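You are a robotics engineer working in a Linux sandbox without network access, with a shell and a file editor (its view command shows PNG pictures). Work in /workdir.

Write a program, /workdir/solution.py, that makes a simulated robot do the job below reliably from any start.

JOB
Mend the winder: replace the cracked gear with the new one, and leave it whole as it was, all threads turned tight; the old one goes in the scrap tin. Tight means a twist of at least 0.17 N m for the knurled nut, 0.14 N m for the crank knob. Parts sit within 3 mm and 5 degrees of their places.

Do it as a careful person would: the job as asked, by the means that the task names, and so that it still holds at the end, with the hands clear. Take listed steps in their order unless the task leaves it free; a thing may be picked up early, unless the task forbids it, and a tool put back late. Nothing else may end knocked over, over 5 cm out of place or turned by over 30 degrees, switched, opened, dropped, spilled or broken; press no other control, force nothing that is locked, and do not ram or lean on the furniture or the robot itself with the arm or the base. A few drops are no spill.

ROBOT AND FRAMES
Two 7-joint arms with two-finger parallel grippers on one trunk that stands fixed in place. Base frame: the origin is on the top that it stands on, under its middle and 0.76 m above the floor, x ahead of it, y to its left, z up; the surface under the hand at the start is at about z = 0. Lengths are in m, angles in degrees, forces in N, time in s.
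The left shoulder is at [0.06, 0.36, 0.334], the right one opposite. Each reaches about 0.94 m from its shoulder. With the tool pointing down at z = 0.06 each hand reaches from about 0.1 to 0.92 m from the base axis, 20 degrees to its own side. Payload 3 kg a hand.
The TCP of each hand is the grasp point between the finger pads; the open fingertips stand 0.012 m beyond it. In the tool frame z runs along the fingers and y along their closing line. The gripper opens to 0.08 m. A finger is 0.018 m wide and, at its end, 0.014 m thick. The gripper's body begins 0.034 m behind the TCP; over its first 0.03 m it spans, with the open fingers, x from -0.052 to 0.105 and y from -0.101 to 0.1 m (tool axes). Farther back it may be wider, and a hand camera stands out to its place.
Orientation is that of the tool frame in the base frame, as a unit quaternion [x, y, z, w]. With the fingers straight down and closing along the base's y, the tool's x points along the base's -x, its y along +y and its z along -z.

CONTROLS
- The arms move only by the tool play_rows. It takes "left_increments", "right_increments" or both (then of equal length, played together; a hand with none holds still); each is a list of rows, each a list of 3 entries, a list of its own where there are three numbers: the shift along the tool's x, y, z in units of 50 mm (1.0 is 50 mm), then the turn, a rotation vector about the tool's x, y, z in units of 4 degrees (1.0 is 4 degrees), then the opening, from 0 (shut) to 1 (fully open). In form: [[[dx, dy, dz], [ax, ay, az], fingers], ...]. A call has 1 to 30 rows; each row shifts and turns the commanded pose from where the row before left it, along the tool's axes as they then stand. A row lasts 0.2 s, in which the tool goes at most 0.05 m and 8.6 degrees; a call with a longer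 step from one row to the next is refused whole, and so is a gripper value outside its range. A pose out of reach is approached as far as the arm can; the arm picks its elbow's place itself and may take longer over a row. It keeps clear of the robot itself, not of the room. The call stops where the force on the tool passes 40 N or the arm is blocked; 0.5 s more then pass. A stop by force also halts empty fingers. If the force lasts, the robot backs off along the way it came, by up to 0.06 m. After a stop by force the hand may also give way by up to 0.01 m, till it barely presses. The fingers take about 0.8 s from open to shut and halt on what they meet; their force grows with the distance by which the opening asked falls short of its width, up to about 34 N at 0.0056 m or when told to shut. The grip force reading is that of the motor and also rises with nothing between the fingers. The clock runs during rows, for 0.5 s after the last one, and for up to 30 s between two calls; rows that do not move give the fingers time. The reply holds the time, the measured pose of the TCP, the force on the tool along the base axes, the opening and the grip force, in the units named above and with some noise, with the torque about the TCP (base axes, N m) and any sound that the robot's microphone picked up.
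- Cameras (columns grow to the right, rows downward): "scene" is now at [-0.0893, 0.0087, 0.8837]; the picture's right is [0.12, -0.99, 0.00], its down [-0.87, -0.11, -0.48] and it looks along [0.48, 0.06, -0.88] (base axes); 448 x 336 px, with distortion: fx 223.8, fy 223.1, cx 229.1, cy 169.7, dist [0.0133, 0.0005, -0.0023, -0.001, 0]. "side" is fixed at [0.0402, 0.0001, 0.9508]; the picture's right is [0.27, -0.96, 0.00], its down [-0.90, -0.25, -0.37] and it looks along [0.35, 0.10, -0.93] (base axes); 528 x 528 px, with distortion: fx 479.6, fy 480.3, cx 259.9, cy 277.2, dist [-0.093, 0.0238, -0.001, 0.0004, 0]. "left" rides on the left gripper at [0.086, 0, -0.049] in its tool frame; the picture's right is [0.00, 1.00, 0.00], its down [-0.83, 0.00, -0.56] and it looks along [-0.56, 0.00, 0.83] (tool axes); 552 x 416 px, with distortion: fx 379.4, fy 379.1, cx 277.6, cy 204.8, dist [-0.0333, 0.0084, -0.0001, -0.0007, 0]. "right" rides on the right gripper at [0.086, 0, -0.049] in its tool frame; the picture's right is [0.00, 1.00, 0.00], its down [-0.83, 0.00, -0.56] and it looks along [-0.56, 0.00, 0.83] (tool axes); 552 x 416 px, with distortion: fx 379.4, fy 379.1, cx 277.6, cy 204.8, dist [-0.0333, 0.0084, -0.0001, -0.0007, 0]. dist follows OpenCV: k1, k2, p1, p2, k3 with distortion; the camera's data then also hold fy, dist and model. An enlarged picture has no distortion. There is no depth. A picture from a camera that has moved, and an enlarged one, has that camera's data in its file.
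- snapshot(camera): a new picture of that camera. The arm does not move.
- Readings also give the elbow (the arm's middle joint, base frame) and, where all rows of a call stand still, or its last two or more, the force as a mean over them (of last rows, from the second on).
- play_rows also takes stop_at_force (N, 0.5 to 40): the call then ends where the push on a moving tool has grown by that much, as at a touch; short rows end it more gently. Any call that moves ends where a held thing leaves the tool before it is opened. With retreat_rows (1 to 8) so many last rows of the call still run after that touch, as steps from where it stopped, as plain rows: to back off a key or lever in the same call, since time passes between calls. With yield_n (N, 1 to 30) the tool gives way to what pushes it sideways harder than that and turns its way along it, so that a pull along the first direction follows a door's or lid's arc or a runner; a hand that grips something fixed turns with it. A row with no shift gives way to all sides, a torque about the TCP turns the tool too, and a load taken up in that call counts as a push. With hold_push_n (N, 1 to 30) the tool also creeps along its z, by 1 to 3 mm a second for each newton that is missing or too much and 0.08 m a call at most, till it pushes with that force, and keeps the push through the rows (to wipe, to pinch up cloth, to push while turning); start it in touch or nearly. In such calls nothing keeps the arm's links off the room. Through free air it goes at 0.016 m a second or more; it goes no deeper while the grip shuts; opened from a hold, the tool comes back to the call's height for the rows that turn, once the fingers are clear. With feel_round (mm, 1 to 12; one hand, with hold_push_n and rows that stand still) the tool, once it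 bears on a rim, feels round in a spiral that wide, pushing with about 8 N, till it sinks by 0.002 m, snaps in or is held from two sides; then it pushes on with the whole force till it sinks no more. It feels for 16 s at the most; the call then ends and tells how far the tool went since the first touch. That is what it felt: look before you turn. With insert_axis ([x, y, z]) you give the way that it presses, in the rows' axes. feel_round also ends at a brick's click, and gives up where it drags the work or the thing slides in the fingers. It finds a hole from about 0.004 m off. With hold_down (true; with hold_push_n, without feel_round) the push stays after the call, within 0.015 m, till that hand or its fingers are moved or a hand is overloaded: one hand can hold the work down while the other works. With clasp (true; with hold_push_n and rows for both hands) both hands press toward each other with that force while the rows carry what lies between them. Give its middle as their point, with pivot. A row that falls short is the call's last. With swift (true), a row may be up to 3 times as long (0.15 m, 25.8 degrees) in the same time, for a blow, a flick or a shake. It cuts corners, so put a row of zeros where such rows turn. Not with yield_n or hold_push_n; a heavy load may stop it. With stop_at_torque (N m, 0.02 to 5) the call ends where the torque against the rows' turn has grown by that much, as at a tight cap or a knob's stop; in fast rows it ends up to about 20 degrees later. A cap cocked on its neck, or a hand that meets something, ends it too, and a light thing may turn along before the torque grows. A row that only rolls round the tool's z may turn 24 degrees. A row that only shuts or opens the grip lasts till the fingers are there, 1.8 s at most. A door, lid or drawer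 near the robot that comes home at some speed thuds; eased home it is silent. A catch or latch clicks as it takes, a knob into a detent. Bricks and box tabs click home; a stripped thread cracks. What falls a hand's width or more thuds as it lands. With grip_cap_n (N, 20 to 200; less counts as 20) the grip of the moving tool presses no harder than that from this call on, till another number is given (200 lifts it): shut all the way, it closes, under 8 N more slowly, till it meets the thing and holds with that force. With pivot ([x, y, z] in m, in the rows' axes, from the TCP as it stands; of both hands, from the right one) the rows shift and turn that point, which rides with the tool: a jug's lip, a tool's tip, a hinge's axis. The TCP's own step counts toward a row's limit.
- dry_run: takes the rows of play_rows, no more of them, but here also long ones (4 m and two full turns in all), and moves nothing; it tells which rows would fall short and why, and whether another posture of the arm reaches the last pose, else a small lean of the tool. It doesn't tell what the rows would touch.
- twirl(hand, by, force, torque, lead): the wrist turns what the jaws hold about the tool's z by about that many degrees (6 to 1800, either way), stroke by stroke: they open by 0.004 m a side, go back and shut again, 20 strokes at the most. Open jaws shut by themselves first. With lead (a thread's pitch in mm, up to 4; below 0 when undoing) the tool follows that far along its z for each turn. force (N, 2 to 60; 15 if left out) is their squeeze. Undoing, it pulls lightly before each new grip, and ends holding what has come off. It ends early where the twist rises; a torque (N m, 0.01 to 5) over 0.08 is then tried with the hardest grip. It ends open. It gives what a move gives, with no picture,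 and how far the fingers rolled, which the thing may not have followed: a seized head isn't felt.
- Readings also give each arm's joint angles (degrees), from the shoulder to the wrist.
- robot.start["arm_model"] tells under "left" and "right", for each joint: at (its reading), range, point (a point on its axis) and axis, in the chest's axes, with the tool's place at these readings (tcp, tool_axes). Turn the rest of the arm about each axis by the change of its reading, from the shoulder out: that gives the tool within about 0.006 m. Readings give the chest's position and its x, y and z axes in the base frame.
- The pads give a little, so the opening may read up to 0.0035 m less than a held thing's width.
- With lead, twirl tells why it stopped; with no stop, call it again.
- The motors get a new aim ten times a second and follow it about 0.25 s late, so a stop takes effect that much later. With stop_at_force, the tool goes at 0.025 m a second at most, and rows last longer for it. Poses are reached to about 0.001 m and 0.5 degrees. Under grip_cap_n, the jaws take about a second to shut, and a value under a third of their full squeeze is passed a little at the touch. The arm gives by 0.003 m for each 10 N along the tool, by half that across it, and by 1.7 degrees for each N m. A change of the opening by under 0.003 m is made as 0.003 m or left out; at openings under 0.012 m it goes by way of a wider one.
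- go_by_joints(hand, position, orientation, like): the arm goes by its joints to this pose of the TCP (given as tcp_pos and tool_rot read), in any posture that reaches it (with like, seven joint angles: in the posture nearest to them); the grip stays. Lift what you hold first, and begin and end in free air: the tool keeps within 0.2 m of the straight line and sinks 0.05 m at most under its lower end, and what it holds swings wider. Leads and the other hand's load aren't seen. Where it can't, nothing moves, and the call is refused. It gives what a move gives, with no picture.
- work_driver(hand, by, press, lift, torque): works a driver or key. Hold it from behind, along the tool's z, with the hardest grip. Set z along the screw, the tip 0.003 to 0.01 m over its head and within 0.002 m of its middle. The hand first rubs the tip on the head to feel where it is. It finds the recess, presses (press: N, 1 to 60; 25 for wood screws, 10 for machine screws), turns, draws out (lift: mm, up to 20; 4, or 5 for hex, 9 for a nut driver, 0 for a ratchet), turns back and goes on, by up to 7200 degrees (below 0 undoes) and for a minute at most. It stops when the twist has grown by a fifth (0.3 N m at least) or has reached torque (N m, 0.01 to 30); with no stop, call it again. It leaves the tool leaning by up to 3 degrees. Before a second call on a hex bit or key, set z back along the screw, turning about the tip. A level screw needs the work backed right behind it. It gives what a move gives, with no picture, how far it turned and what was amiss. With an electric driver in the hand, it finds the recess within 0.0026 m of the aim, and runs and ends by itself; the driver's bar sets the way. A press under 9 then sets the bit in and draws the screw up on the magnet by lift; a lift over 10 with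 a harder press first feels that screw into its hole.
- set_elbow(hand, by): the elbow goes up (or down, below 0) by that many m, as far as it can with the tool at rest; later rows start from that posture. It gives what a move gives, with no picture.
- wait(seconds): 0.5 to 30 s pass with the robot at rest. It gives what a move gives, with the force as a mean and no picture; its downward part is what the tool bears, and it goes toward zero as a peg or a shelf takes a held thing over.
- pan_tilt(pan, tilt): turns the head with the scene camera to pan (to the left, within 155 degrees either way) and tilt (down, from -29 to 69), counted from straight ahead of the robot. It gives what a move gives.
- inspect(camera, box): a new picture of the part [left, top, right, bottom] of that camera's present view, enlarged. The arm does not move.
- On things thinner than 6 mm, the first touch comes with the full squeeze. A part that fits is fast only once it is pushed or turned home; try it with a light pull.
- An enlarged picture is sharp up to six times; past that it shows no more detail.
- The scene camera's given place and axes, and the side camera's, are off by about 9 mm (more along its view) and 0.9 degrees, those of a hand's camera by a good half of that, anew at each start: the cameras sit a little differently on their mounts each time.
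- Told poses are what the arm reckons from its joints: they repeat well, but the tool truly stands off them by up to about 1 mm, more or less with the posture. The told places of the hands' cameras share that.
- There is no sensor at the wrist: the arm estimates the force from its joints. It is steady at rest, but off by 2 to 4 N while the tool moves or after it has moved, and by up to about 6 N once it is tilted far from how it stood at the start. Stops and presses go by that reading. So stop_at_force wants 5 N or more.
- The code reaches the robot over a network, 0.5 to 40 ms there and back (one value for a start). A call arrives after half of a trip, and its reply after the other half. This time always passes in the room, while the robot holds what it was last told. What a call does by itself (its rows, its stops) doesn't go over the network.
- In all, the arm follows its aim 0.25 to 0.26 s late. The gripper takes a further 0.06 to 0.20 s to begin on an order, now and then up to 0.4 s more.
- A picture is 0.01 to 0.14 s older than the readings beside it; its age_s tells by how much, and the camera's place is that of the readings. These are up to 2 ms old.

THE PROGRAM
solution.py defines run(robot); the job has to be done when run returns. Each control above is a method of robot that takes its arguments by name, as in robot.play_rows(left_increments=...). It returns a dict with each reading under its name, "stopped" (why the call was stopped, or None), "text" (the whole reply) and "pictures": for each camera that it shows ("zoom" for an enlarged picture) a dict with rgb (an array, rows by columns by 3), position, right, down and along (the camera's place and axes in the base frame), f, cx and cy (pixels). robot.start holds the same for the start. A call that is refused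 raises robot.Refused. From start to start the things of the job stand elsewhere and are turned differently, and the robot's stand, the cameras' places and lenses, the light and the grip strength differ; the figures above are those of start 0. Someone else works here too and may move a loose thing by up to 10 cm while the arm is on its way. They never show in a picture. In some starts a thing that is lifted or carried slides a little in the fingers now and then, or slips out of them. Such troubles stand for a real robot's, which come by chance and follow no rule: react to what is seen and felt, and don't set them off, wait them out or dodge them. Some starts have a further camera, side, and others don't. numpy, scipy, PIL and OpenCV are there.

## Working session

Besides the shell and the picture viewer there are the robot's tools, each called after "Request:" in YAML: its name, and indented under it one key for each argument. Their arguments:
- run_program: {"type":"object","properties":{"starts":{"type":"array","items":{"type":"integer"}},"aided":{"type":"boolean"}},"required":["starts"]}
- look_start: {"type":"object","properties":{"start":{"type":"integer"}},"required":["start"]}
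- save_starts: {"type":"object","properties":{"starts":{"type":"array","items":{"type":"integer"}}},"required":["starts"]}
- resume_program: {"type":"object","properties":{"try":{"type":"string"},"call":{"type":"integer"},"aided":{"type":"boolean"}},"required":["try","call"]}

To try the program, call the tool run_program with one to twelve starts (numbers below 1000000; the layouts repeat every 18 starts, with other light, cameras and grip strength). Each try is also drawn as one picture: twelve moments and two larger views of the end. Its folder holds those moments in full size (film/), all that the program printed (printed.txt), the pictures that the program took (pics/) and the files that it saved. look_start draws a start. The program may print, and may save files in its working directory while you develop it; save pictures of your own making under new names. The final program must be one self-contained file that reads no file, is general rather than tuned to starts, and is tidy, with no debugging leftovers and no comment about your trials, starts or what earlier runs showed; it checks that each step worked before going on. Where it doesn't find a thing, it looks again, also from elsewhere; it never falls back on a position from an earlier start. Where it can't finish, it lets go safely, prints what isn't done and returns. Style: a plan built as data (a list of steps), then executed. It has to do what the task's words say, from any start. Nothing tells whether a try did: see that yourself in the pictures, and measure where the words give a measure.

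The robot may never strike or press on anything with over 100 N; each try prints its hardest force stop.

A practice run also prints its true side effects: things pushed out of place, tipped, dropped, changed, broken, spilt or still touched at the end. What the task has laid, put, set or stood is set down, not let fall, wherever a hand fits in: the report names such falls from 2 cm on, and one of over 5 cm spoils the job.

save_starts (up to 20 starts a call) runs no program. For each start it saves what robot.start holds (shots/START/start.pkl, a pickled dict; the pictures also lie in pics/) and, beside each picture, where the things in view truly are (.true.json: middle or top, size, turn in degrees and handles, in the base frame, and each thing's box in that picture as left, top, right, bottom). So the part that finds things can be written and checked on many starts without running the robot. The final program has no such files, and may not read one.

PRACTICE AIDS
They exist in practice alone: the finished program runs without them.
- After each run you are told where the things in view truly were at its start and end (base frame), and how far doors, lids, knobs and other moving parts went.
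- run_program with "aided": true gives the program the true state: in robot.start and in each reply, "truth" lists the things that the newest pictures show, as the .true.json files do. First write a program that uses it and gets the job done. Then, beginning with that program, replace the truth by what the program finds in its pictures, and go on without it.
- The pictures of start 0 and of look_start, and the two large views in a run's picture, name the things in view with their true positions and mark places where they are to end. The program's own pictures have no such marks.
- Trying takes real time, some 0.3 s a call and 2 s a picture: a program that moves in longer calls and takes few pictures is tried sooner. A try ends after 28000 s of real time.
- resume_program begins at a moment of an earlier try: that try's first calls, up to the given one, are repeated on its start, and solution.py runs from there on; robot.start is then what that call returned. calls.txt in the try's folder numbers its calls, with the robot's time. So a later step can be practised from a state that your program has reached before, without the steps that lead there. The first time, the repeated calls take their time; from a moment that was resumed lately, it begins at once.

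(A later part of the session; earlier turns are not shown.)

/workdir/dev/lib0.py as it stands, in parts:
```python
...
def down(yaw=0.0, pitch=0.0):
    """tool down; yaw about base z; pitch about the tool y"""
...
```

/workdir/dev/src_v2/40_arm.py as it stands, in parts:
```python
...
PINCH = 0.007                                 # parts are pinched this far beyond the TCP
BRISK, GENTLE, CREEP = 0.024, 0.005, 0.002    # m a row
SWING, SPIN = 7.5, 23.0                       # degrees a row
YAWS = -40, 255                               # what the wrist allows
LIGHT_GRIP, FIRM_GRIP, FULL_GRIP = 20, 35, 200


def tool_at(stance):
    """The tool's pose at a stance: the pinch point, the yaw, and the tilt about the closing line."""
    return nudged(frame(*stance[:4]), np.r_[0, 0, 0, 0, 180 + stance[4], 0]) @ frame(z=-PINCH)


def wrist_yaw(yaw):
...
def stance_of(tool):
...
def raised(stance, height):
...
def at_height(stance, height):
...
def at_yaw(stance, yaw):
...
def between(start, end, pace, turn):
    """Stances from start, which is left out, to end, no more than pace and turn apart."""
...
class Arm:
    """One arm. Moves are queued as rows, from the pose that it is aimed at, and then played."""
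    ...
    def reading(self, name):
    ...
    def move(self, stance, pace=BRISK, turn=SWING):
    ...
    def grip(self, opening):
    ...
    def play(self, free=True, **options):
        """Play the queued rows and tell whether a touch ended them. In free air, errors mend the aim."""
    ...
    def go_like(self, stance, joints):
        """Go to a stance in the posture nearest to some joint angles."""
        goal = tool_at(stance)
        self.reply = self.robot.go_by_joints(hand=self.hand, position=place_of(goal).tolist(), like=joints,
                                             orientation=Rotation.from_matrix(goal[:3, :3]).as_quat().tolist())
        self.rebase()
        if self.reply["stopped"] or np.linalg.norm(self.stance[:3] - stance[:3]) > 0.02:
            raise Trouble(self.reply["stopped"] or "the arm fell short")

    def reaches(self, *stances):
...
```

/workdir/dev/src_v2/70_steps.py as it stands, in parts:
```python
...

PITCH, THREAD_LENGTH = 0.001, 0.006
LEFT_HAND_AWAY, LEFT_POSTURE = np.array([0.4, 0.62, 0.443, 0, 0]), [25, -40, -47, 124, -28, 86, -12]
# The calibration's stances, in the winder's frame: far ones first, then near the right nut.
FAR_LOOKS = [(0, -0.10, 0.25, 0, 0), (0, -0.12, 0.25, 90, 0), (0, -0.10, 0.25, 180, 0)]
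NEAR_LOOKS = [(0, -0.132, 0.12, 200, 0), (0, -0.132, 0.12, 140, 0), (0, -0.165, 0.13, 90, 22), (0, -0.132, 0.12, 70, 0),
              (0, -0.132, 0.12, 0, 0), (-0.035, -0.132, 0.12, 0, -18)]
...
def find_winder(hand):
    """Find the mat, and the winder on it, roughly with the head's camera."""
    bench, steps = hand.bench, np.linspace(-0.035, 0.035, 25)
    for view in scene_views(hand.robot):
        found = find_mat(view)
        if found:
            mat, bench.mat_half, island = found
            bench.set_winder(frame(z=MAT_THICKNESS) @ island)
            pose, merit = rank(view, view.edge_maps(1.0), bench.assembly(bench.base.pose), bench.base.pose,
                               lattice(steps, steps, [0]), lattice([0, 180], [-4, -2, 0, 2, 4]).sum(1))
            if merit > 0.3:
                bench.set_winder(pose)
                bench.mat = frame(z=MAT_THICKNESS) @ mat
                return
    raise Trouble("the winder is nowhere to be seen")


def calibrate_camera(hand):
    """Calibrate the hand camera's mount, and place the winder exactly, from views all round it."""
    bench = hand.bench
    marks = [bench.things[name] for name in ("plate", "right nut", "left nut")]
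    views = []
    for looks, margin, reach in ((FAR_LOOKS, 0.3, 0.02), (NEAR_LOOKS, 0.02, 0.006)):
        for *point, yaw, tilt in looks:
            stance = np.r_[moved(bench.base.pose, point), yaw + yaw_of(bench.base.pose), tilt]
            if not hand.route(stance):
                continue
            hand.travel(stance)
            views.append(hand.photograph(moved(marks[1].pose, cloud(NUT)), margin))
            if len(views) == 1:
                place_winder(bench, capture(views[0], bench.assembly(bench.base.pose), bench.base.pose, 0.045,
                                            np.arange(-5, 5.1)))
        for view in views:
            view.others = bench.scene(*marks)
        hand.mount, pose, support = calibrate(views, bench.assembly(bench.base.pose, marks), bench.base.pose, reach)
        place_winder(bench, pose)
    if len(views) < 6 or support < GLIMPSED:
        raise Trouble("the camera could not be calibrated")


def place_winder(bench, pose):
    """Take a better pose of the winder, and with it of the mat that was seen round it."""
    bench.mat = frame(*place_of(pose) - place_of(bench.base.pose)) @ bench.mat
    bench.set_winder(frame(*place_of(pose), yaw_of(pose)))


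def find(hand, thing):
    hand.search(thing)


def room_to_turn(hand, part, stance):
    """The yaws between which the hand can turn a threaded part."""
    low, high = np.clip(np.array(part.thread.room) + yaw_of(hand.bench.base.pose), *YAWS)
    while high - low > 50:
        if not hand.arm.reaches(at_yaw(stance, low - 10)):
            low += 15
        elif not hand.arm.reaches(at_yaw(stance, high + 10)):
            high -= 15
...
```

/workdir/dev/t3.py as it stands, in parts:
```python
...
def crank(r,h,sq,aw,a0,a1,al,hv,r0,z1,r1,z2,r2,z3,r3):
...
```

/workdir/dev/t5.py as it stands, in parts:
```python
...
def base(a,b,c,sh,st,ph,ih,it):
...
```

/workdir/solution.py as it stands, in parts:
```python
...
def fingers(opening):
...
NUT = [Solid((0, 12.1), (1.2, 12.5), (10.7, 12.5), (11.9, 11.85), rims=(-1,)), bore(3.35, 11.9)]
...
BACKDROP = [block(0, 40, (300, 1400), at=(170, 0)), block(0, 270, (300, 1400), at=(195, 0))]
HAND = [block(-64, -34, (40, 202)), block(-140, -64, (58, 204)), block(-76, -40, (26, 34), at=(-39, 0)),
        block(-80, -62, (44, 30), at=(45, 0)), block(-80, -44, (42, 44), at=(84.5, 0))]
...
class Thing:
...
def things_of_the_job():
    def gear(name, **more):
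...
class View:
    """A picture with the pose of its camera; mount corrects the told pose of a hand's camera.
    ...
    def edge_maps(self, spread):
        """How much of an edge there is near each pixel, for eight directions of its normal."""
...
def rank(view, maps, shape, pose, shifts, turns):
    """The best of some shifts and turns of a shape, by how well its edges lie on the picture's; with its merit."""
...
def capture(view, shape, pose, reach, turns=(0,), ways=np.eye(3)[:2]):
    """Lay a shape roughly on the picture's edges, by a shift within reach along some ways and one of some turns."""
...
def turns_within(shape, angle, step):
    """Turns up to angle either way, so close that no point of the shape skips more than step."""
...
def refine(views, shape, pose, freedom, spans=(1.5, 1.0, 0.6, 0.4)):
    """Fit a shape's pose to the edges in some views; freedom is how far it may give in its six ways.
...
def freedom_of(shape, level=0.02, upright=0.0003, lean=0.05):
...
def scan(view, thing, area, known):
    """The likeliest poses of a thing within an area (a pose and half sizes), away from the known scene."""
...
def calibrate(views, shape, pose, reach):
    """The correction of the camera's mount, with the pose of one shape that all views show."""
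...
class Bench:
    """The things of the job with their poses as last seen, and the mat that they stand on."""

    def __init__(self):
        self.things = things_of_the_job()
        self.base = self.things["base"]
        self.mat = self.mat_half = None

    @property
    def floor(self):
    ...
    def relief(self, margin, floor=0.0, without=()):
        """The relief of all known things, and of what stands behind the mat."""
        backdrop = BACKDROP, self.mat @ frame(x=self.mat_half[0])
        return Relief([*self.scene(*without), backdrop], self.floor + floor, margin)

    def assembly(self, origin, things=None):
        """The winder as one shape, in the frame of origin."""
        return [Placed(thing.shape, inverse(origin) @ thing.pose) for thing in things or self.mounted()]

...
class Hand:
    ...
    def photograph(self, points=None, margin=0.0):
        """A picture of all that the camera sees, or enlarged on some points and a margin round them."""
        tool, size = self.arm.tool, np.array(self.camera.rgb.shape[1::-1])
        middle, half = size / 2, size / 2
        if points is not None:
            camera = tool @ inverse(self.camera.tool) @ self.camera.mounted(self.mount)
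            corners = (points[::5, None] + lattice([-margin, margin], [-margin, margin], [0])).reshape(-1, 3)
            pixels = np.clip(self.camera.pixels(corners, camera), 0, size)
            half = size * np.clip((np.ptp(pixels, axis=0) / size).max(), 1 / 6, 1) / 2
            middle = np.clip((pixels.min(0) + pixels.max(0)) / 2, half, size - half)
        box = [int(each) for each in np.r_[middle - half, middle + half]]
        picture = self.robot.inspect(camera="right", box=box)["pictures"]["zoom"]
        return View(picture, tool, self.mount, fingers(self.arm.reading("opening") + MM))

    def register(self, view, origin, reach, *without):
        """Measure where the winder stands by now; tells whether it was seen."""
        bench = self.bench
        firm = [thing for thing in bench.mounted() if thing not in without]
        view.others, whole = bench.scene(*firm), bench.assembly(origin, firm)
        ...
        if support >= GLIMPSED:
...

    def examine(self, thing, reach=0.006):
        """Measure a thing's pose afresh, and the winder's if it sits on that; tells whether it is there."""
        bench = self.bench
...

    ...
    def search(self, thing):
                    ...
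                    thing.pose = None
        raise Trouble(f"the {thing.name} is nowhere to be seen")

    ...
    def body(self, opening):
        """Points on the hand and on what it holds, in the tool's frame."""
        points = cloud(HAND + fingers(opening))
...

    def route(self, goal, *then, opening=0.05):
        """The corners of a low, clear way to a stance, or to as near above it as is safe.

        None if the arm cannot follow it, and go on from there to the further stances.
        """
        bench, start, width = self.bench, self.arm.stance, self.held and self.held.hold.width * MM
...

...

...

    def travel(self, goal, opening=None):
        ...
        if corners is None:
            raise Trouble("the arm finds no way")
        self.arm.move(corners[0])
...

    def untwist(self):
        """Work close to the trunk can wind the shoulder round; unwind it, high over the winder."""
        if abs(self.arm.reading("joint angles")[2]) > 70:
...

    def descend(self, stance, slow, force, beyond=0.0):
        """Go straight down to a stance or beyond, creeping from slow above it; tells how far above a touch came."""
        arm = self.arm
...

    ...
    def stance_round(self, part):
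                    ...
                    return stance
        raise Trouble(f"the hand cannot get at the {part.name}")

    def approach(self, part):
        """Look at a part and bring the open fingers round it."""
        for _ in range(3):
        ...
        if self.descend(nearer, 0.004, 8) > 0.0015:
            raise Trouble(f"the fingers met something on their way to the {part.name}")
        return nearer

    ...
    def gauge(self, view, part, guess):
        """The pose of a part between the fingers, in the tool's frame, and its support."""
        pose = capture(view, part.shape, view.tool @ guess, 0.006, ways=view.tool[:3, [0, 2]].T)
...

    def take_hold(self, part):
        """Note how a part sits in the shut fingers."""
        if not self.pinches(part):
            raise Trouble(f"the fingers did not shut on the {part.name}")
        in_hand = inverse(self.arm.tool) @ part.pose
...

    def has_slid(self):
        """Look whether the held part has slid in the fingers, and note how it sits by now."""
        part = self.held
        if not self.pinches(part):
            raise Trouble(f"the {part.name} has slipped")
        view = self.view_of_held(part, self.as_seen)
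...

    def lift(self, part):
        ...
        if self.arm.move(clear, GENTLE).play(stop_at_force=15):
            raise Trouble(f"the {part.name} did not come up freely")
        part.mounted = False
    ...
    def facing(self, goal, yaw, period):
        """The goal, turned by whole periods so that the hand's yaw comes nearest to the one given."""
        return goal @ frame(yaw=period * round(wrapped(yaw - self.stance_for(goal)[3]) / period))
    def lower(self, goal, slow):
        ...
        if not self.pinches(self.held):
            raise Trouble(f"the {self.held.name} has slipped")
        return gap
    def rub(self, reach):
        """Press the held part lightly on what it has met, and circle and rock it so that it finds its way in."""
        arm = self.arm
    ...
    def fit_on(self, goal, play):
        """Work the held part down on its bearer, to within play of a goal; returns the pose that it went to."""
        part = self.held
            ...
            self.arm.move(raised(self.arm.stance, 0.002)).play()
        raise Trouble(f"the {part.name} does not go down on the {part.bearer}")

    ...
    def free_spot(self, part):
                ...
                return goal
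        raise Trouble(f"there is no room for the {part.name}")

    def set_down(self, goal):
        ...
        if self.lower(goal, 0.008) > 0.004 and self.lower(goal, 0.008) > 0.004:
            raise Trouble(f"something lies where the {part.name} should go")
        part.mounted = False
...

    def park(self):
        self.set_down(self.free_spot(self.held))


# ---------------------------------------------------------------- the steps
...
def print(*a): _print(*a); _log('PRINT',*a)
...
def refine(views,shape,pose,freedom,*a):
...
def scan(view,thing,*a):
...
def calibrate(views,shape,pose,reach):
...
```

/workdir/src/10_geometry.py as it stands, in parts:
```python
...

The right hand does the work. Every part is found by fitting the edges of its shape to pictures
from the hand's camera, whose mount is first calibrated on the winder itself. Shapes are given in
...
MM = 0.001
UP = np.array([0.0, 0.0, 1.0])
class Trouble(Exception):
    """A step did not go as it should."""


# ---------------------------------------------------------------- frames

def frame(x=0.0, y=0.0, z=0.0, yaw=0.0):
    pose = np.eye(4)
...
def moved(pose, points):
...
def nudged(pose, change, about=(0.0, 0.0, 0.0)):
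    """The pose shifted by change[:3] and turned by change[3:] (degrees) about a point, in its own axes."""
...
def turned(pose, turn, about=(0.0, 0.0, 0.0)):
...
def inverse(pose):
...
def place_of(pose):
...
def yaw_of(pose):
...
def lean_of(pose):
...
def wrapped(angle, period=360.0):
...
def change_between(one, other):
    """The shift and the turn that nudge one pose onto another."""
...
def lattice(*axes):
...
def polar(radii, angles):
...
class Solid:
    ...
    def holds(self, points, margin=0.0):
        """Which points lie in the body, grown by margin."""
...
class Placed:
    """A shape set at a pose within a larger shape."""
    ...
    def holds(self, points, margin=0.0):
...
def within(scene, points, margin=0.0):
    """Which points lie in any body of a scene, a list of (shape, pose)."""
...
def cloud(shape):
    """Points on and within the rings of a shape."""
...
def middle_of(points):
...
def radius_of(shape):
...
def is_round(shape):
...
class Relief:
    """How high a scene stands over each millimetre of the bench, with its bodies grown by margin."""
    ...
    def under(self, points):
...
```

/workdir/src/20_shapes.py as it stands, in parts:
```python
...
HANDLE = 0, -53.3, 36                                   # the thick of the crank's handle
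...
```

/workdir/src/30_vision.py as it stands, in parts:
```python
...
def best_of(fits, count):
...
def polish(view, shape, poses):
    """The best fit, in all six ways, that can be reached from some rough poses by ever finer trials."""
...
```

```bash
cd /workdir && python3 - <<'EOF'
def sub(path, old, new, count=1):
    s=open(path).read()
    assert s.count(old)>=1, (path, old)
    assert count!=1 or s.count(old)==1, (path, old, s.count(old))
    open(path,'w').write(s.replace(old,new))
A='src/40_arm.py'
sub(A,'''YAWS = -40, 255                               # what the wrist allows
''','''YAWS = -40, 255                               # what the wrist allows
TILTS = -28, 50                               # what the hand allows, close to the mat
''')
sub(A,'''    return nudged(frame(*stance[:4]), np.r_[0, 0, 0, 0, 180 + stance[4], 0]) @ frame(z=-PINCH)''',
'''    return turned(frame(*stance[:4]), (0, 180 + stance[4], 0)) @ frame(z=-PINCH)''')
EOF
cat > src/50_bench.py <<'EOF'


# ---------------------------------------------------------------- what is known of the bench

MAT_THICKNESS = 0.008
UPRIGHT = 6         # a thing that leans less than this stands


class Bench:
    """The things of the job with their poses as last seen, and the mat that they stand on."""

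    def __init__(self):
        self.things = things_of_the_job()
        self.base = self.things["base"]
        self.mat = self.mat_half = None

    @property
    def floor(self):
        return self.base.pose[2, 3]

    @property
    def yaw(self):
        return yaw_of(self.base.pose)

    def mounted(self):
        return [thing for thing in self.things.values() if thing.mounted]

    def scene(self, *without):
        return [(thing.shape, thing.pose) for thing in self.things.values()
                if thing.pose is not None and thing not in without]

    def relief(self, margin, floor, *without):
        """The relief of all known things, and of what stands behind the mat."""
        backdrop = BACKDROP, self.mat @ frame(x=self.mat_half[0])
        return Relief([*self.scene(*without), backdrop], self.floor + floor, margin)

    def on_mat(self, points, border=0.0):
        return (np.abs(moved(inverse(self.mat), points)[..., :2]) < self.mat_half - border).all(-1)

    def ground(self, thing):
        """A function that gives the height on which a thing would lie at some points."""
        relief = Relief(self.scene(thing), self.floor - MAT_THICKNESS, 0)
        return lambda points: np.maximum(relief.under(points), self.floor - MAT_THICKNESS * ~self.on_mat(points))

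    def assembly(self, origin, things=None):
        """The winder as one shape, in the frame of origin."""
        return [Placed(thing.shape, inverse(origin) @ thing.pose) for thing in things or self.mounted()]

    def set_winder(self, pose):
        for thing in self.mounted():
            thing.pose = pose @ frame(0, *np.array(thing.seat) * MM)

    def shift_winder(self, change):
        for thing in self.mounted():
            thing.pose = change @ thing.pose

    def seat_of(self, part):
        bearer = self.things[part.bearer]
        return bearer.pose @ frame(0, *(np.array(part.seat) - bearer.seat) * MM, part.turn)

    def off_seat(self, part):
        """How far a part is from its seat: sideways, and upward."""
        shift = change_between(self.seat_of(part), part.pose)[0]
        return np.hypot(*shift[:2]), shift[2]

    def is_seated(self, part):
        return part.mounted and np.hypot(*self.off_seat(part)) < 0.0018

    def judge(self, part):
        """Tell from a freely fitted pose whether a part sits on its bearer, stands on the mat or is upset."""
        upright, (sideways, upward) = lean_of(part.pose) < UPRIGHT, self.off_seat(part)
        stands = upright and abs(part.pose[2, 3] - self.floor) < 0.003
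        part.mounted = upright and sideways < 0.003 and -0.003 < upward < (0.009 if part.thread else 0.003)
        part.upset = not (stands or part.mounted)
        if not part.upset:
            part.pose = frame(*part.pose[:2, 3], self.floor if stands else self.seat_of(part)[2, 3], yaw_of(part.pose))
EOF
cat > src/60_hand.py <<'EOF'


# ---------------------------------------------------------------- moving and seeing

HOVER = 0.06        # the hand looks at a part from this far above its grasp
SLACK = 0.011       # and comes at it this much wider than the part
PROMISING = 0.25    # the merit of a rough pose that is worth a closer look
GLIMPSED = 0.45     # the support that places the winder
BORNE_OUT = 0.62    # the support with which a single thing counts as seen
DRIFT_FREEDOM = np.array([0.02, 0.02, 0.0001, 0.02, 0.02, 0.5])
EASY_POSTURE = [65, 35, 0, 100, 0, 50, 50]


class Scout:
    """The right hand as it moves over the bench and looks about, with whatever it holds."""

    def __init__(self, robot, bench):
        self.robot, self.bench, self.arm = robot, bench, Arm(robot, "right")
        self.camera = View(robot.start["pictures"]["right"])
        self.mount = inverse(self.arm.tool) @ self.camera.pose
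        self.held = self.in_hand = self.width = None

    def body(self, opening):
        """Points on the hand and on what it holds, in the tool's frame."""
        points = cloud(HAND + fingers(opening))
        return np.vstack([points, moved(self.in_hand, cloud(self.held.shape))]) if self.held else points

    def route(self, goal, *then, opening=0.05):
        """The corners of a low, clear way to a stance, or to as near above it as is safe.

        None if the arm cannot follow it, and go on from there to the further stances.
        """
        bench, start, width = self.bench, self.arm.stance, self.held and self.width
        relief, body = bench.relief(0.012, 0.03, self.held), self.body(width or 0.08)

        def lifted(corners):
            way = []
            for leg in zip(corners, corners[1:]):
                path = [leg[0], *between(*leg, 0.01, 6)]
                height = max(relief.depth(moved(tool_at(at_height(each, 0)), body)) for each in path)
                way += [at_height(corner, max(corner[2], height)) for corner in leg]
            return way

        depth = bench.relief(0.004, 0.022, self.held).depth(moved(tool_at(goal), self.body(width or opening)))
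        end = raised(goal, max(depth + 0.008, 0))
        low, outward = min(start[2], goal[2]), [0.1, 0, 0, 0, 0]
        swung, shifted = np.r_[start[:2], low, goal[3:]], np.r_[goal[:2], low, start[3:]]
        out, back = at_height(start, low) + outward, at_height(goal, low) + outward
        for choices in ([[], [swung], [shifted]], [[out], [back], [(out + back) / 2], [out, back]]):
            ways = [lifted([start, *corners, goal]) for corners in choices]
            for way in sorted(ways, key=lambda way: max(corner[2] for corner in way) + 0.002 * len(way)):
                if self.arm.reaches(*way, end, *then):
                    return [*way, end]
        return None

    def travel(self, *goals, opening=None):
        """Go to the first of some stances that there is a way to."""
        opening = opening or self.arm.opening
        corners = next(filter(None, (self.route(goal, opening=opening) for goal in goals)), None)
        if corners is None:
            raise OutOfReach("the arm finds no way")
        self.arm.move(corners[0])
        self.arm.opening = opening
        for corner in corners[1:]:
            if not np.allclose(corner, self.arm.stance):
                self.arm.move(corner)
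        self.arm.rest().play()

    def untwist(self):
        """Work close to the trunk can wind the shoulder round; unwind it, high over the winder."""
        if abs(self.arm.reading("joint angles")[2]) > 70:
            self.travel(np.r_[self.bench.base.pose[:2, 3] + [0.02, -0.15], 0.36, 60, 0])
            self.arm.go_like(self.arm.stance, EASY_POSTURE)

    def descend(self, stance, slow, force, beyond=0.0):
        """Go straight down to a stance or beyond, creeping from slow above it; tells how far above a touch came."""
        arm = self.arm
        arm.move(at_height(stance, arm.stance[2]))
        arm.move(at_height(stance, min(arm.stance[2], stance[2] + slow)), GENTLE).move(raised(stance, -beyond), CREEP)
        arm.play(stop_at_force=force)
        return arm.height - stance[2]

    def photograph(self, points=None, margin=0.0):
        """A picture of all that the camera sees, or enlarged on some points and a margin round them."""
        tool, size = self.arm.tool, np.array(self.camera.rgb.shape[1::-1])
        middle, half = size / 2, size / 2
        if points is not None:
            corners = (points[::5, None] + lattice([-margin, margin], [-margin, margin], [0])).reshape(-1, 3)
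            pixels = np.clip(self.camera.pixels(corners, tool @ self.mount), 0, size)
            half = size * np.clip((np.ptp(pixels, axis=0) / size).max(), 1 / 6, 1) / 2
            middle = np.clip(middle_of(pixels), half, size - half)
        box = [int(each) for each in np.r_[middle - half, middle + half]]
        picture = self.robot.inspect(camera="right", box=box)["pictures"]["zoom"]
        return View(picture, tool, self.mount, fingers(self.arm.reading("opening") + MM))

    def register(self, view, origin, reach, *without):
        """Measure where the winder stands by now; tells whether it was seen."""
        bench, pose = self.bench, origin
        firm = [thing for thing in bench.mounted() if thing not in without]
        view.others, whole = bench.scene(*firm), bench.assembly(origin, firm)
        while reach > 0.012:
            pose, reach = capture(view, whole, pose, reach, np.linspace(-200, 200, 13) * reach), reach / 5
        pose, support = refine(view, whole, capture(view, whole, pose, reach), DRIFT_FREEDOM)
        if support >= GLIMPSED:
            bench.shift_winder(pose @ inverse(origin))
        return support >= GLIMPSED

    def examine(self, thing, reach=0.006):
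        """Measure a thing's pose afresh, and the winder's if it sits on that; tells whether it is there."""
        bench, shape = self.bench, thing.shape
        view = self.photograph(moved(thing.pose, cloud(shape)), max(0.012, 0.03 - radius_of(shape)))
        if thing is bench.base:
            return self.register(view, thing.pose, reach)
        if thing.mounted and self.register(view, thing.pose, reach, thing):
            reach = 0.003
        view.others = bench.scene(thing)
        if thing.upset:
            pose, freedom = capture(view, shape, thing.pose, reach), freedom_of(shape, upright=0.003, lean=5)
        elif thing.mounted and thing.thread:
            pose = capture(view, shape, bench.seat_of(thing) @ frame(z=0.005), 0.006, ways=[UP])
            freedom = freedom_of(shape, 0.00003, 0.01)
        else:
            turns = turns_within(shape, min(thing.period / 2, 0.6 / radius_of(shape)), 1.5 * MM)
            pose = capture(view, shape, thing.pose, reach, turns)
            freedom = freedom_of(shape, upright=0.0003 if thing.mounted else 0.00005, lean=thing.wobble)
        pose, support = refine(view, shape, pose, freedom)
        if support >= BORNE_OUT:
            thing.pose = pose if thing.upset or thing.wobble > 1 else frame(*place_of(pose), yaw_of(pose))
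        return support >= BORNE_OUT

    def make_out(self, part):
        """Fit a part that may lie in any way near its pose; tells whether it is there."""
        bench, points = self.bench, moved(part.pose, cloud(part.shape))
        view = self.photograph(points, 0.025)
        view.others = bench.scene(part)
        found = scan(view, part, (frame(*middle_of(points)), (0.02, 0.02)), bench.ground(part))
        poses = [part.pose, *(pose for pose, _ in found)]
        if bench.off_seat(part)[0] < 0.015:
            poses.append(bench.seat_of(part))
        pose, support = polish(view, part.shape, poses)
        if support >= BORNE_OUT:
            part.pose = pose
            bench.judge(part)
        return support >= BORNE_OUT

    def look_closely(self, thing, yaw=0):
        """Measure a loose thing's pose from above it; tells whether it is there."""
        points = moved(thing.pose, cloud(thing.shape))
        over = np.r_[middle_of(points)[:2], points[:, 2].max() + max(HOVER, 1.2 * radius_of(thing.shape))]
        with suppress(OutOfReach):
            self.travel(*[np.r_[over, wrist_yaw(yaw + turn), tilt] for tilt in (0, 20) for turn in (0, 60, -60, 180)],
                        opening=0.08)
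            return (not thing.upset or self.make_out(thing)) and self.examine(thing, 0.012)
        return False

    def expect(self, thing, seen):
        if not seen:
            thing.missing = True
            raise Trouble(f"the {thing.name} is not to be seen where it should be")

    def sightings(self, thing, last):
        """Rough poses of a thing, each with a yaw to look from: below its last pose, then all over the bench."""
        bench, ground, nearest = self.bench, self.bench.ground(thing), -self.bench.mat_half[1]
        if last is not None:
            points, nearest = moved(last, cloud(thing.shape)), moved(inverse(bench.mat), place_of(last))[1]
            yield frame(z=min((ground(points) - points[:, 2]).max(), 0)) @ last, 0
        area = bench.mat @ frame(x=-0.03), bench.mat_half + [0.08, 0.1]
        for yaw, ahead in ((90, 0.05), (0, 0.0), (180, 0.0)):
            for along in sorted(np.linspace(-0.7, 0.7, 4) * bench.mat_half[1], key=lambda each: abs(each - nearest)):
                with suppress(OutOfReach):
                    self.travel(np.r_[moved(bench.mat, (0.02, along - ahead, 0.23)), yaw + bench.yaw, 20], opening=0.08)
                    view = self.photograph()
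                    view.others = bench.scene(thing)
                    for pose, merit in best_of(scan(view, thing, area, ground), 2):
                        if merit > PROMISING:
                            yield pose, yaw

    def search(self, thing):
        """Find a thing that is missing."""
        bench = self.bench
        if thing.mounted:
            self.travel(np.r_[moved(bench.base.pose, (0, 0, 0.3)), bench.yaw, 0], opening=0.08)
            thing.missing = not self.register(self.photograph(), bench.base.pose, 0.1)
            if thing.missing:
                raise Trouble("the winder is nowhere to be seen")
            if not thing.hold:
                return
        last, upset = thing.pose, thing.pose is not None and thing.hold is not None
        thing.mounted, thing.upset, thing.missing = False, upset, True
        for pose, yaw in self.sightings(thing, last):
            thing.pose = pose
            if self.look_closely(thing, yaw):
                thing.missing = False
                return
            thing.mounted, thing.upset, thing.pose = False, upset, last
        raise Trouble(f"the {thing.name} is nowhere to be seen")


# ---------------------------------------------------------------- handling

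PADS = lattice(np.linspace(-9, 9, 7), np.arange(-40, 40.1, 0.25), np.linspace(-8, 12, 6)) * MM
SLIDE_FREEDOM = np.array([0.003, 0.0003, 0.005, 1, 5, 5])


def span_of(part, tool):
    """The width of a part between the pads, and how far its middle lies off theirs."""
    across = PADS[within([(part.shape, part.pose)], moved(tool, PADS)), 1]
    low, high = across.min(initial=0), across.max(initial=0)
    return high - low, (low + high) / 2


def righting(in_hand):
    """The hand's tilt that brings a held part most nearly upright, and the lean that is left."""
    tilt = np.clip(np.degrees(np.arctan2(in_hand[0, 2], -in_hand[2, 2])), *TILTS)
    return tilt, lean_of(tool_at(np.r_[0, 0, 0, 0, tilt]) @ in_hand)


def grasps(part, first):
    """The stances in which a loose part might be taken, the best first; first is the yaw to begin with."""
    hold, axis, point = part.hold, part.pose[:3, 2], (0, 0, part.hold.height)
    yaws = first + np.array([0, -30, 30, -60, 60, -90, 90, -120, 120, -150, 150, 180])
    if lean_of(part.pose) > 12:
        point, yaws = hold.fallen or point, np.degrees(np.arctan2(axis[1], axis[0])) + np.array([0, 180, 90, -90])
    elif hold.keyed:
        yaws = hold.yaw + yaw_of(part.pose) + np.array([0, 180])
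    tilts = (0, 12, -12, 24, -26, 36, 48) if part.upset else hold.tilt + np.array([0, 12, 20])
    stances = [np.r_[moved(part.pose, np.array(point) * MM), yaw, tilt]
               for tilt in tilts for yaw in wrist_yaw(yaws) if YAWS[0] <= yaw <= YAWS[1]]
    return sorted(stances, key=lambda stance: righting(inverse(tool_at(stance)) @ part.pose)[1] // 10)


class Hand(Scout):
    """The right hand as it takes parts and puts them down."""

    as_seen = None

    def stance_round(self, part):
        """The best stance in which to take a part that is clear of all things and in reach; None if none is."""
        bench, hold = self.bench, part.hold
        if part.mounted:
            yaw = hold.yaw + (yaw_of(part.pose) if hold.keyed else bench.yaw)
            return np.r_[moved(part.pose, (0, 0, hold.height * MM)), yaw, hold.tilt]
        floor = min(moved(part.pose, cloud(part.shape))[:, 2].min(), bench.floor)
        reliefs = bench.relief(0.003, -0.02, part), Relief([(part.shape, part.pose)], floor, 0)
        for stance in grasps(part, part.spot[2] + bench.yaw):
            width = span_of(part, tool_at(stance))[0]
            body = moved(tool_at(stance), self.body(width + SLACK))
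            rise = max(0, *(relief.depth(body) + 0.0005 for relief in reliefs))
            stance = raised(stance, rise)
            if width + SLACK < 0.08 and rise < 0.004 * part.upset + 0.0006 and self.route(raised(stance, HOVER), stance):
                return stance
        return None

    def approach(self, part):
        """Look at a part and bring the open fingers round it."""
        stance = self.stance_round(part)
        for _ in range(3):
            if stance is None:
                break
            self.travel(raised(stance, HOVER), opening=span_of(part, tool_at(stance))[0] + SLACK)
            self.expect(part, self.examine(part))
            before, stance = stance, self.stance_round(part)
            if stance is not None and np.abs(stance - before)[3:].max() < 8:
                self.width = span_of(part, tool_at(stance))[0]
                if self.descend(stance, 0.004, 8) > (0.007 if part.upset else 0.0015):
                    raise Trouble(f"the fingers met something on their way to the {part.name}")
                return stance
        raise Trouble(f"the hand cannot get at the {part.name}")

    def pinches(self):
        return -0.0035 < self.arm.reading("opening") - self.width < 0.002

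    def view_of_held(self, part, guess):
        return self.photograph(moved(self.arm.tool @ guess, cloud(part.shape)), 0.008)

    def gauge(self, view, part, guess):
        """The pose of a part between the fingers, in the tool's frame, and its support."""
        pinch = frame(z=PINCH)
        shape = [Placed(part.shape, inverse(pinch) @ guess)]
        pose = capture(view, shape, view.tool @ pinch, 0.006, ways=view.tool[:3, [0, 2]].T)
        pose, support = refine(view, shape, pose, SLIDE_FREEDOM * np.r_[[1] * 5, 0.001 if is_round(part.shape) else 1])
        return inverse(view.tool) @ pose @ inverse(pinch) @ guess, support

    def take_hold(self, part):
        """Note how a part sits in the shut fingers."""
        tool = self.arm.tool
        if part.upset and abs(self.arm.reading("opening") - self.width) < 0.006:
            self.width = self.arm.reading("opening")
        if not self.pinches():
            raise Trouble(f"the fingers did not shut on the {part.name}")
        in_hand = frame(y=-span_of(part, tool)[1]) @ inverse(tool) @ part.pose
        self.as_seen = self.gauge(self.view_of_held(part, in_hand), part, in_hand)[0]
        self.held, self.in_hand = part, in_hand @ frame(yaw=yaw_of(inverse(in_hand) @ self.as_seen))

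    def has_slid(self):
        """Look whether the held part has slid in the fingers, and note how it sits by now."""
        part = self.held
        if not self.pinches():
            raise Trouble(f"the {part.name} has slipped")
        view = self.view_of_held(part, self.as_seen)
        seen, support = self.gauge(view, part, self.as_seen)
        shift, turn = map(np.linalg.norm, change_between(self.as_seen, seen))
        unmoved = refine(view, part.shape, view.tool @ self.as_seen, np.r_[[0.01 * MM] * 3, [0.01] * 3], (0.4,))[1]
        if unmoved > support - 0.05 or (shift < 0.0008 and turn < 1):
            return False
        self.in_hand, self.as_seen = self.in_hand @ inverse(self.as_seen) @ seen, seen
        return True

    def lift(self):
        """Draw the held part straight up, clear of what it sat on; if it sticks, leave it."""
        arm, part, start = self.arm, self.held, self.arm.stance
        if arm.move(raised(start, part.entry * MM + 0.003), GENTLE).play(stop_at_force=15):
            arm.move(start, CREEP).play(stop_at_force=25)
            self.let_go(arm.tool @ self.in_hand)
            part.missing = True
            raise Trouble(f"the {part.name} did not come up freely")
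        part.mounted = False

    def pick(self, part):
        self.approach(part)
        self.arm.grip(0).play(free=False, grip_cap_n=FULL_GRIP)
        self.take_hold(part)

    def stance_for(self, goal):
        return stance_of(goal @ inverse(self.in_hand))

    def facing(self, goal, yaw, period):
        """The goal, turned by whole periods so that the hand's yaw comes nearest to the one given."""
        return goal @ frame(yaw=period * round(wrapped(yaw - self.stance_for(goal)[3]) / period))

    def lower(self, stance, slow):
        """Let the held part down until it bears; tells how far above a stance that is."""
        gap = self.descend(stance, slow, 6, 0.004)
        if not self.pinches():
            raise Trouble(f"the {self.held.name} has slipped")
        return gap

    def rub(self, reach):
        """Press the held part lightly on what it has met, and circle and rock it so that it finds its way in."""
        arm = self.arm
        middle, rock = raised(arm.stance, -0.0012), min(np.degrees(reach / radius_of(self.held.shape)) + 0.4, 4)
        for share in np.linspace(0, 1, 28):
            offset = polar(reach * min(0.4 + share, 1), 900 * share)
            arm.move(middle + np.r_[offset, 0, rock * np.sin(np.radians(1440 * share)), 0])
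        arm.move(middle).play(free=False)

    def fit_on(self, goal, play):
        """Work the held part down on its bearer, to within play of a goal; returns the pose that it went to."""
        part = self.held
        turns = [side * angle for angle in np.arange(6, part.doubt + 1, 6) for side in (1, -1)]
        for turn, reach in [(0, 0.001), (0, 0.0016), *((turn, 0.0012) for turn in turns), (0, 0.0022)]:
            trial = goal @ frame(yaw=turn)
            gap = self.lower(self.stance_for(trial), part.entry * MM + 0.002)
            if gap > play:
                self.rub(reach)
                gap = self.lower(self.stance_for(trial), part.entry * MM + 0.002)
            if gap <= play:
                return trial @ frame(z=max(gap, 0))
            self.arm.move(raised(self.arm.stance, 0.002)).play()
        raise Trouble(f"the {part.name} does not go down on the {part.bearer}")

    def let_go(self, pose):
        part, self.held = self.held, None
        part.pose = pose
        self.arm.grip(self.width + SLACK).move(raised(self.arm.stance, HOVER)).rest().play()

    def stance_to_set(self, place, yaw):
        """The stance in which the held part comes down on a place, as upright as the hand can set it."""
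        stance = np.r_[0, 0, 0, yaw, righting(self.in_hand)[0]]
        tool = tool_at(stance)
        stance[:3] = place - np.r_[(tool @ self.in_hand)[:2, 3], moved(tool, self.body(self.width))[:, 2].min()]
        return stance

    def free_spot(self, part):
        """The place on the mat, nearest to the part's spot, that has room for it and the hand; and the hand's yaw."""
        bench, (across, along, first) = self.bench, part.spot
        relief, body = bench.relief(0.004, -0.02, part), self.body(self.width + SLACK)
        shifts = lattice(np.arange(-30, 31), np.arange(-60, 61), [0]) * 0.008
        shifts = shifts[np.argsort(np.linalg.norm(shifts, axis=1), kind="stable")]
        places = moved(bench.base.pose, shifts + np.array([across, along, 0]) * MM)
        for yaw in np.clip(wrist_yaw(first + bench.yaw + np.array([0, 180, 90, -90])), *YAWS):
            over, tried = self.stance_to_set(np.zeros(3), yaw), []
            points = moved(tool_at(over), body)
            for place in places[bench.on_mat(places, 0.04 if part.upset else 0.018)]:
                if len(tried) > 5:
                    break
                if relief.depth(points + place) < 0 and all(np.linalg.norm(place - each) > 0.02 for each in tried):
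                    stance, again = over + np.r_[place, 0, 0], np.r_[place + UP * part.hold.height * MM, yaw, part.hold.tilt]
                    if self.route(stance, stance, again, raised(again, HOVER)):
                        return place, yaw
                    tried.append(place)
        raise Trouble(f"there is no room for the {part.name}")

    def set_down(self, place, yaw):
        """Carry the held part to a place on the mat or in the tin, and leave it there."""
        part = self.held
        self.travel(self.stance_to_set(place, yaw))
        self.has_slid()
        stance = self.stance_to_set(place, yaw)
        if self.lower(stance, 0.008) > 0.008 and self.lower(stance, 0.008) > 0.008:
            raise Trouble(f"something lies where the {part.name} should go")
        pose = tool_at(stance) @ self.in_hand
        part.upset = part.upset or lean_of(pose) > UPRIGHT
        self.let_go(pose if part.upset else frame(*place, yaw_of(pose)))
        self.expect(part, self.look_closely(part, yaw) if part.upset else self.examine(part))

    def park(self):
        self.lift()
        self.set_down(*self.free_spot(self.held))

    def stand_up(self, part):
        """Get a loose part to stand upright on the mat."""
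        for _ in range(5):
            if not part.upset:
                return
            self.pick(part)
            self.park()
        raise Trouble(f"the {part.name} does not stand up")
EOF
python3 - <<'EOF'
p='/workdir/src/10_geometry.py'
s=open(p).read()
s=s.replace('''    """A step did not go as it should."""
''','''    """A step did not go as it should."""


class OutOfReach(Trouble):
    """The arm cannot get to where it is wanted."""
''')
open(p,'w').write(s)
p='/workdir/src/70_steps.py'
s=open(p).read()
head=s[:s.index('def calibrate_camera(hand):')]
rest='''def calibrate_camera(hand):
    """Calibrate the hand camera's mount, and place the winder exactly, from views all round it."""
    bench, views = hand.bench, []
    marks = [bench.things[name] for name in ("plate", "right nut", "left nut")]
    for looks, margin, reach in ((FAR_LOOKS, 0.3, 0.02), (NEAR_LOOKS, 0.02, 0.006)):
        for *point, yaw, tilt in looks:
            with suppress(OutOfReach):
                hand.travel(np.r_[moved(bench.base.pose, point), yaw + bench.yaw, tilt], opening=0.08)
                views.append(hand.photograph(moved(marks[1].pose, cloud(NUT)), margin))
                views[-1].others = bench.scene(*marks)
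                if len(views) == 1:
                    whole = bench.assembly(bench.base.pose)
                    place_winder(bench, capture(views[0], whole, bench.base.pose, 0.045, np.arange(-5, 5.1)))
        for view in views:
            view.others = bench.scene(*marks)
        shape = bench.assembly(bench.base.pose, marks)
        hand.mount, pose, support = calibrate(views, hand.mount, shape, bench.base.pose, reach)
        place_winder(bench, pose)
    if len(views) < 6 or support < GLIMPSED:
        raise Trouble("the camera could not be calibrated")


def place_winder(bench, pose):
    """Take a better pose of the winder, and with it of the mat that was seen round it."""
    bench.mat = frame(*place_of(pose) - place_of(bench.base.pose)) @ bench.mat
    bench.set_winder(frame(*place_of(pose), yaw_of(pose)))


def find(hand, thing):
    if thing.pose is None:
        hand.search(thing)


def room_to_turn(hand, part, stance):
    """The yaws between which the hand can turn a threaded part."""
    low, high = np.clip(np.array(part.thread.room) + hand.bench.yaw, *YAWS)
    while high - low > 50:
        if not hand.arm.reaches(at_yaw(stance, low - 10)):
            low += 15
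        elif not hand.arm.reaches(at_yaw(stance, high + 10)):
            high -= 15
        else:
            return low, high
    raise Trouble(f"the wrist has no room to turn the {part.name}")


def unscrew(hand, part):
    """Turn a part up its thread, stroke by stroke, until it follows a light pull; it ends in the fingers."""
    arm, stance = hand.arm, hand.approach(part)
    seat = hand.bench.seat_of(part)[2, 3] + part.hold.height * MM
    low, high = room_to_turn(hand, part, stance)
    while stance[2] < seat + part.entry * MM:
        arm.move(at_yaw(stance, low), turn=SPIN).grip(0)
        stance = raised(stance, PITCH * (high - low) / 360)
        arm.move(at_yaw(stance, high), turn=SPIN).play(free=False, grip_cap_n=FULL_GRIP)
        if not hand.pinches():
            raise Trouble(f"the fingers have lost the {part.name}")
        if stance[2] > seat + THREAD_LENGTH - PITCH:
            before = arm.height
            arm.move(raised(arm.stance, 0.0035)).rest().play(free=False)
            if arm.height - before > 0.0015:
                part.pose = frame(*stance_of(arm.tool)[:3] - UP * part.hold.height * MM)
                hand.take_hold(part)
                return
            arm.move(at_yaw(stance, high))
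        arm.grip(hand.width + REGRIP)
    raise Trouble(f"the {part.name} does not come off its thread")


def grasp(hand, part):
    """Get a part into the fingers, off its thread if it is on one."""
    if not part.mounted:
        hand.stand_up(part)
        hand.pick(part)
    elif part.thread:
        unscrew(hand, part)
    else:
        hand.pick(part)
        part.turn = yaw_of(inverse(hand.bench.things[part.bearer].pose) @ part.pose)


def take_off(hand, part):
    """Take a part off the winder and stand it on the mat."""
    if part.mounted:
        grasp(hand, part)
        hand.lift()
        if part.thread:
            hand.arm.move(at_yaw(hand.arm.stance, part.hold.yaw + hand.bench.yaw), turn=SPIN).play()
        hand.park()
    hand.stand_up(part)


def lies_in(thing, tin):
    return np.abs((inverse(tin.pose) @ thing.pose)[:2, 3]).max() < 0.03


def scrap(hand, gear, tin):
    """Lay the old gear in the tin; the new one is to go in turned as that one was."""
    if not lies_in(gear, tin) or hand.stance_round(gear) is not None:
        hand.expect(tin, hand.look_closely(tin))
        grasp(hand, gear)
        hand.lift()
        hand.set_down(moved(tin.pose, (0, 0, TIN_BOTTOM)), gear.hold.yaw + hand.bench.yaw)
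    if not lies_in(gear, tin):
        raise Trouble("the cracked gear is not in the tin")
    hand.bench.things["new gear"].turn = gear.turn


def put_on(hand, part):
    """Set a part on its bearer; a threaded one is turned until its thread takes."""
    bench, arm = hand.bench, hand.arm
    if part.mounted and (part.thread or bench.is_seated(part)):
        return
    take_off(hand, part)
    bearer, yaw = bench.things[part.bearer], part.hold.yaw + bench.yaw
    over = moved(bench.seat_of(part), (0, 0, part.hold.height * MM + HOVER))
    hand.travel(np.r_[over, yaw, part.hold.tilt], opening=0.08)
    hand.expect(bearer, hand.examine(bearer))
    hand.pick(part)
    if abs(arm.stance[4] - part.hold.tilt) > 3:
        hand.lift()
        hand.park()
        hand.pick(part)
    hand.lift()
    goal = hand.facing(bench.seat_of(part), yaw, part.period)
    hand.travel(hand.stance_for(goal))
    if hand.has_slid() and (part.thread or abs(hand.stance_for(goal)[4] - part.hold.tilt) > 8):
        raise Trouble(f"the {part.name} has slid in the fingers")
    goal = start_thread(hand, goal, yaw) if part.thread else hand.fit_on(goal, 0.0015)
    part.mounted = True
    hand.let_go(goal)
    hand.expect(part, hand.examine(part))
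    if not (part.thread or bench.is_seated(part)):
        raise Trouble(f"the {part.name} is not in its place")


def start_thread(hand, goal, yaw):
    """Set the held part on its thread and give it a first stroke; returns the pose that it went to."""
    arm, part = hand.arm, hand.held
    low, high = room_to_turn(hand, part, arm.stance)
    hand.descend(raised(hand.stance_for(goal), part.entry * MM + 0.004), 0, 8)
    goal = hand.facing(goal, high, 1)
    arm.move(at_height(hand.stance_for(goal), arm.stance[2]), turn=SPIN).play()
    goal = hand.fit_on(goal, THREAD_LENGTH + 0.0013)
    arm.move(raised(at_yaw(arm.stance, low), -0.001 - PITCH * (high - low) / 360), turn=SPIN).play(free=False)
    arm.grip(hand.width + REGRIP).move(at_yaw(arm.stance, yaw), turn=SPIN)
    return goal


def felt_twist(hand, start, end, squeeze):
    """One stroke from start to end; returns the twist that the part resists with, as it goes when let go."""
    arm = hand.arm
    arm.move(start, turn=SPIN).grip(0).move(end, turn=SPIN).rest(3).play(free=False, grip_cap_n=squeeze)
    held = arm.reading("moment")[2]
    arm.grip(hand.width + REGRIP).rest(3).play(free=False)
    return held - arm.reading("moment")[2]


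def screw_home(hand, part):
    """Run a part down its thread with a light grip, then tighten it in short strokes, measuring the twist."""
    put_on(hand, part)
    bench, arm, stance = hand.bench, hand.arm, hand.approach(part)
    seat = bench.seat_of(part)[2, 3] + part.hold.height * MM
    low, high = room_to_turn(hand, part, stance)

    def run_down(stance, press):
        lower = at_height(stance, max(stance[2] - PITCH * (high - low) / 360, seat))
        arm.move(at_yaw(stance, high), turn=SPIN).grip(0).move(raised(at_yaw(lower, low), -press), turn=SPIN)
        arm.grip(hand.width + REGRIP).play(free=False, grip_cap_n=LIGHT_GRIP)
        return lower

    while stance[2] > seat:
        stance = run_down(stance, 0.0007 if stance[2] > seat + 0.002 else 0)
    stance = at_height(stance, seat)
    for count in range(20):
        start = low + 10 + count * 7 % 40
        twist = felt_twist(hand, at_yaw(stance, start), at_yaw(stance, start - 6), FIRM_GRIP if count < 8 else FULL_GRIP)
        if twist > part.thread.twist + 0.06:
            break
        if twist < 0.08:
            run_down(stance, 0)
    else:
        raise Trouble(f"the {part.name} does not come tight")
    back = at_yaw(stance, part.hold.yaw + bench.yaw)
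    arm.move(back, turn=SPIN).play()
    arm.move(raised(back, HOVER)).rest().play()
    hand.expect(part, hand.examine(part))
    if not bench.is_seated(part):
        take_off(hand, part)
        raise Trouble(f"the {part.name} came tight before it was down on its seat")
    print(f"the {part.name} holds a twist of {twist:.2f} N m")


def turn_back(hand, crank):
    """Fitting the parts may have turned the gears: lead the crank by its handle back to where it stood."""
    bench, arm = hand.bench, hand.arm

    def at_handle(pose):
        return np.r_[moved(pose, np.array(HANDLE) * MM), yaw_of(pose), 0]

    for _ in range(3):
        hand.travel(raised(at_handle(crank.pose), HOVER), opening=0.034)
        hand.expect(crank, hand.examine(crank))
        error = wrapped(yaw_of(crank.pose) - bench.yaw - crank.turn)
        if abs(error) < 3:
            return
        if hand.descend(at_handle(crank.pose), 0.004, 8) > 0.0015:
            raise Trouble("the fingers met something on their way to the crank's handle")
        arm.grip(0).play(free=False, grip_cap_n=LIGHT_GRIP)
        crank.pose = crank.pose @ frame(yaw=-error)
        arm.move(at_handle(crank.pose), 0.001).rest().grip(0.034).play(free=False)
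    raise Trouble("the crank does not turn back")


def withdraw(hand):
    hand.travel(at_height(hand.arm.stance, 0.26), opening=0.08)


PLAN = [
    (find_winder,),
    (clear_left_hand,),
    (calibrate_camera,),
    (find, "tin"),
    (find, "new gear"),
    (take_off, "cone"),
    (take_off, "knob"),
    (take_off, "crank"),
    (take_off, "right nut"),
    (take_off, "left nut"),
    (take_off, "plate"),
    (scrap, "cracked gear", "tin"),
    (put_on, "new gear"),
    (put_on, "plate"),
    (put_on, "left nut"),
    (screw_home, "left nut"),
    (put_on, "right nut"),
    (screw_home, "right nut"),
    (put_on, "crank"),
    (put_on, "knob"),
    (screw_home, "knob"),
    (put_on, "cone"),
    (turn_back, "crank"),
    (withdraw,),
]


# ---------------------------------------------------------------- carrying out the plan

ATTEMPTS = 7


def describe(step):
    return " ".join([step[0].__name__.replace("_", " "), *step[1:2]])


def empty_hand(hand):
    """Park what the fingers hold, or note that it is gone; leave the hand clear of the work."""
    arm, part = hand.arm, hand.held
    arm.rows = []
    if part:
        arm.rest(3).play(free=False)
        if arm.reading("opening") > 0.005:
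            if not hand.pinches():
                part.upset, hand.width = True, arm.reading("opening")
            hand.lift()
            hand.park()
            return
        part.pose, part.mounted, part.missing, hand.held = arm.tool @ hand.in_hand, False, True, None
    if arm.stance[2] < 0.2:
        arm.grip(arm.reading("opening") + 0.008).move(raised(arm.stance, HOVER), GENTLE).play(stop_at_force=15)


def attempt(hand, step):
    """Carry out a step, recovering from its troubles; tells whether it got done."""
    things = hand.bench.things
    for count in range(ATTEMPTS):
        try:
            if count:
                empty_hand(hand)
            hand.untwist()
            for thing in things.values():
                if thing.missing:
                    hand.search(thing)
            step[0](hand, *[things[name] for name in step[1:]])
            return True
        except (Trouble, hand.robot.Refused) as trouble:
            print(f"{describe(step)}: {trouble}")
    return False


def stand_down(hand):
    """Give up safely: put down whatever is still held, if need be on what is right below, and withdraw."""
    with suppress(Trouble, hand.robot.Refused):
        empty_hand(hand)
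    with suppress(Trouble, hand.robot.Refused):
        if hand.held:
            hand.descend(at_height(hand.arm.stance, hand.bench.floor), 0.03, 6)
            hand.let_go(hand.arm.tool @ hand.in_hand)
        if hand.bench.mat is not None:
            withdraw(hand)


def run(robot):
    hand = Hand(robot, Bench())
    for number, step in enumerate(PLAN):
        if not attempt(hand, step):
            stand_down(hand)
            print("not done:", ", ".join(map(describe, PLAN[number:])))
            return
    print("the winder is mended")
'''
rest=rest.replace("                views[-1].others = bench.scene(*marks)\n","")
head=head.replace('''PITCH, THREAD_LENGTH = 0.001, 0.006
''','''PITCH, THREAD_LENGTH = 0.001, 0.006
REGRIP = 0.009      # the fingers open by this much between two strokes
TIN_BOTTOM = 0.004
''').replace('''            pose, merit = rank(view, view.edge_maps(1.0), bench.assembly(bench.base.pose), bench.base.pose,
                               lattice(steps, steps, [0]), lattice([0, 180], [-4, -2, 0, 2, 4]).sum(1))
''','''            trials = [bench.base.pose @ frame(yaw=half + turn) for half in (0, 180) for turn in range(-4, 5, 2)]
            pose, merit = rank(view, view.edge_maps(1.0), bench.assembly(bench.base.pose), trials,
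                               lattice(steps, steps, [0]))
''')
open(p,'w').write(head+rest)
p='/workdir/src/60_hand.py'
s=open(p).read()
s=s.replace('''    def park(self):
        self.lift()
        self.set_down(*self.free_spot(self.held))
''','''    def park(self):
        self.set_down(*self.free_spot(self.held))
''').replace('''            self.pick(part)
            self.park()
''','''            self.pick(part)
            self.lift()
            self.park()
''')
open(p,'w').write(s)
EOF
dev/build.sh final && python3 -c "import solution" && python3 -m pyflakes solution.py; awk 'length>120{print FILENAME": "FNR}' src/*.py
```

```text
1647 solution.py
src/60_hand.py: 250
src/60_hand.py: 388
src/70_steps.py: 221
python3.13: No module named pyflakes
```

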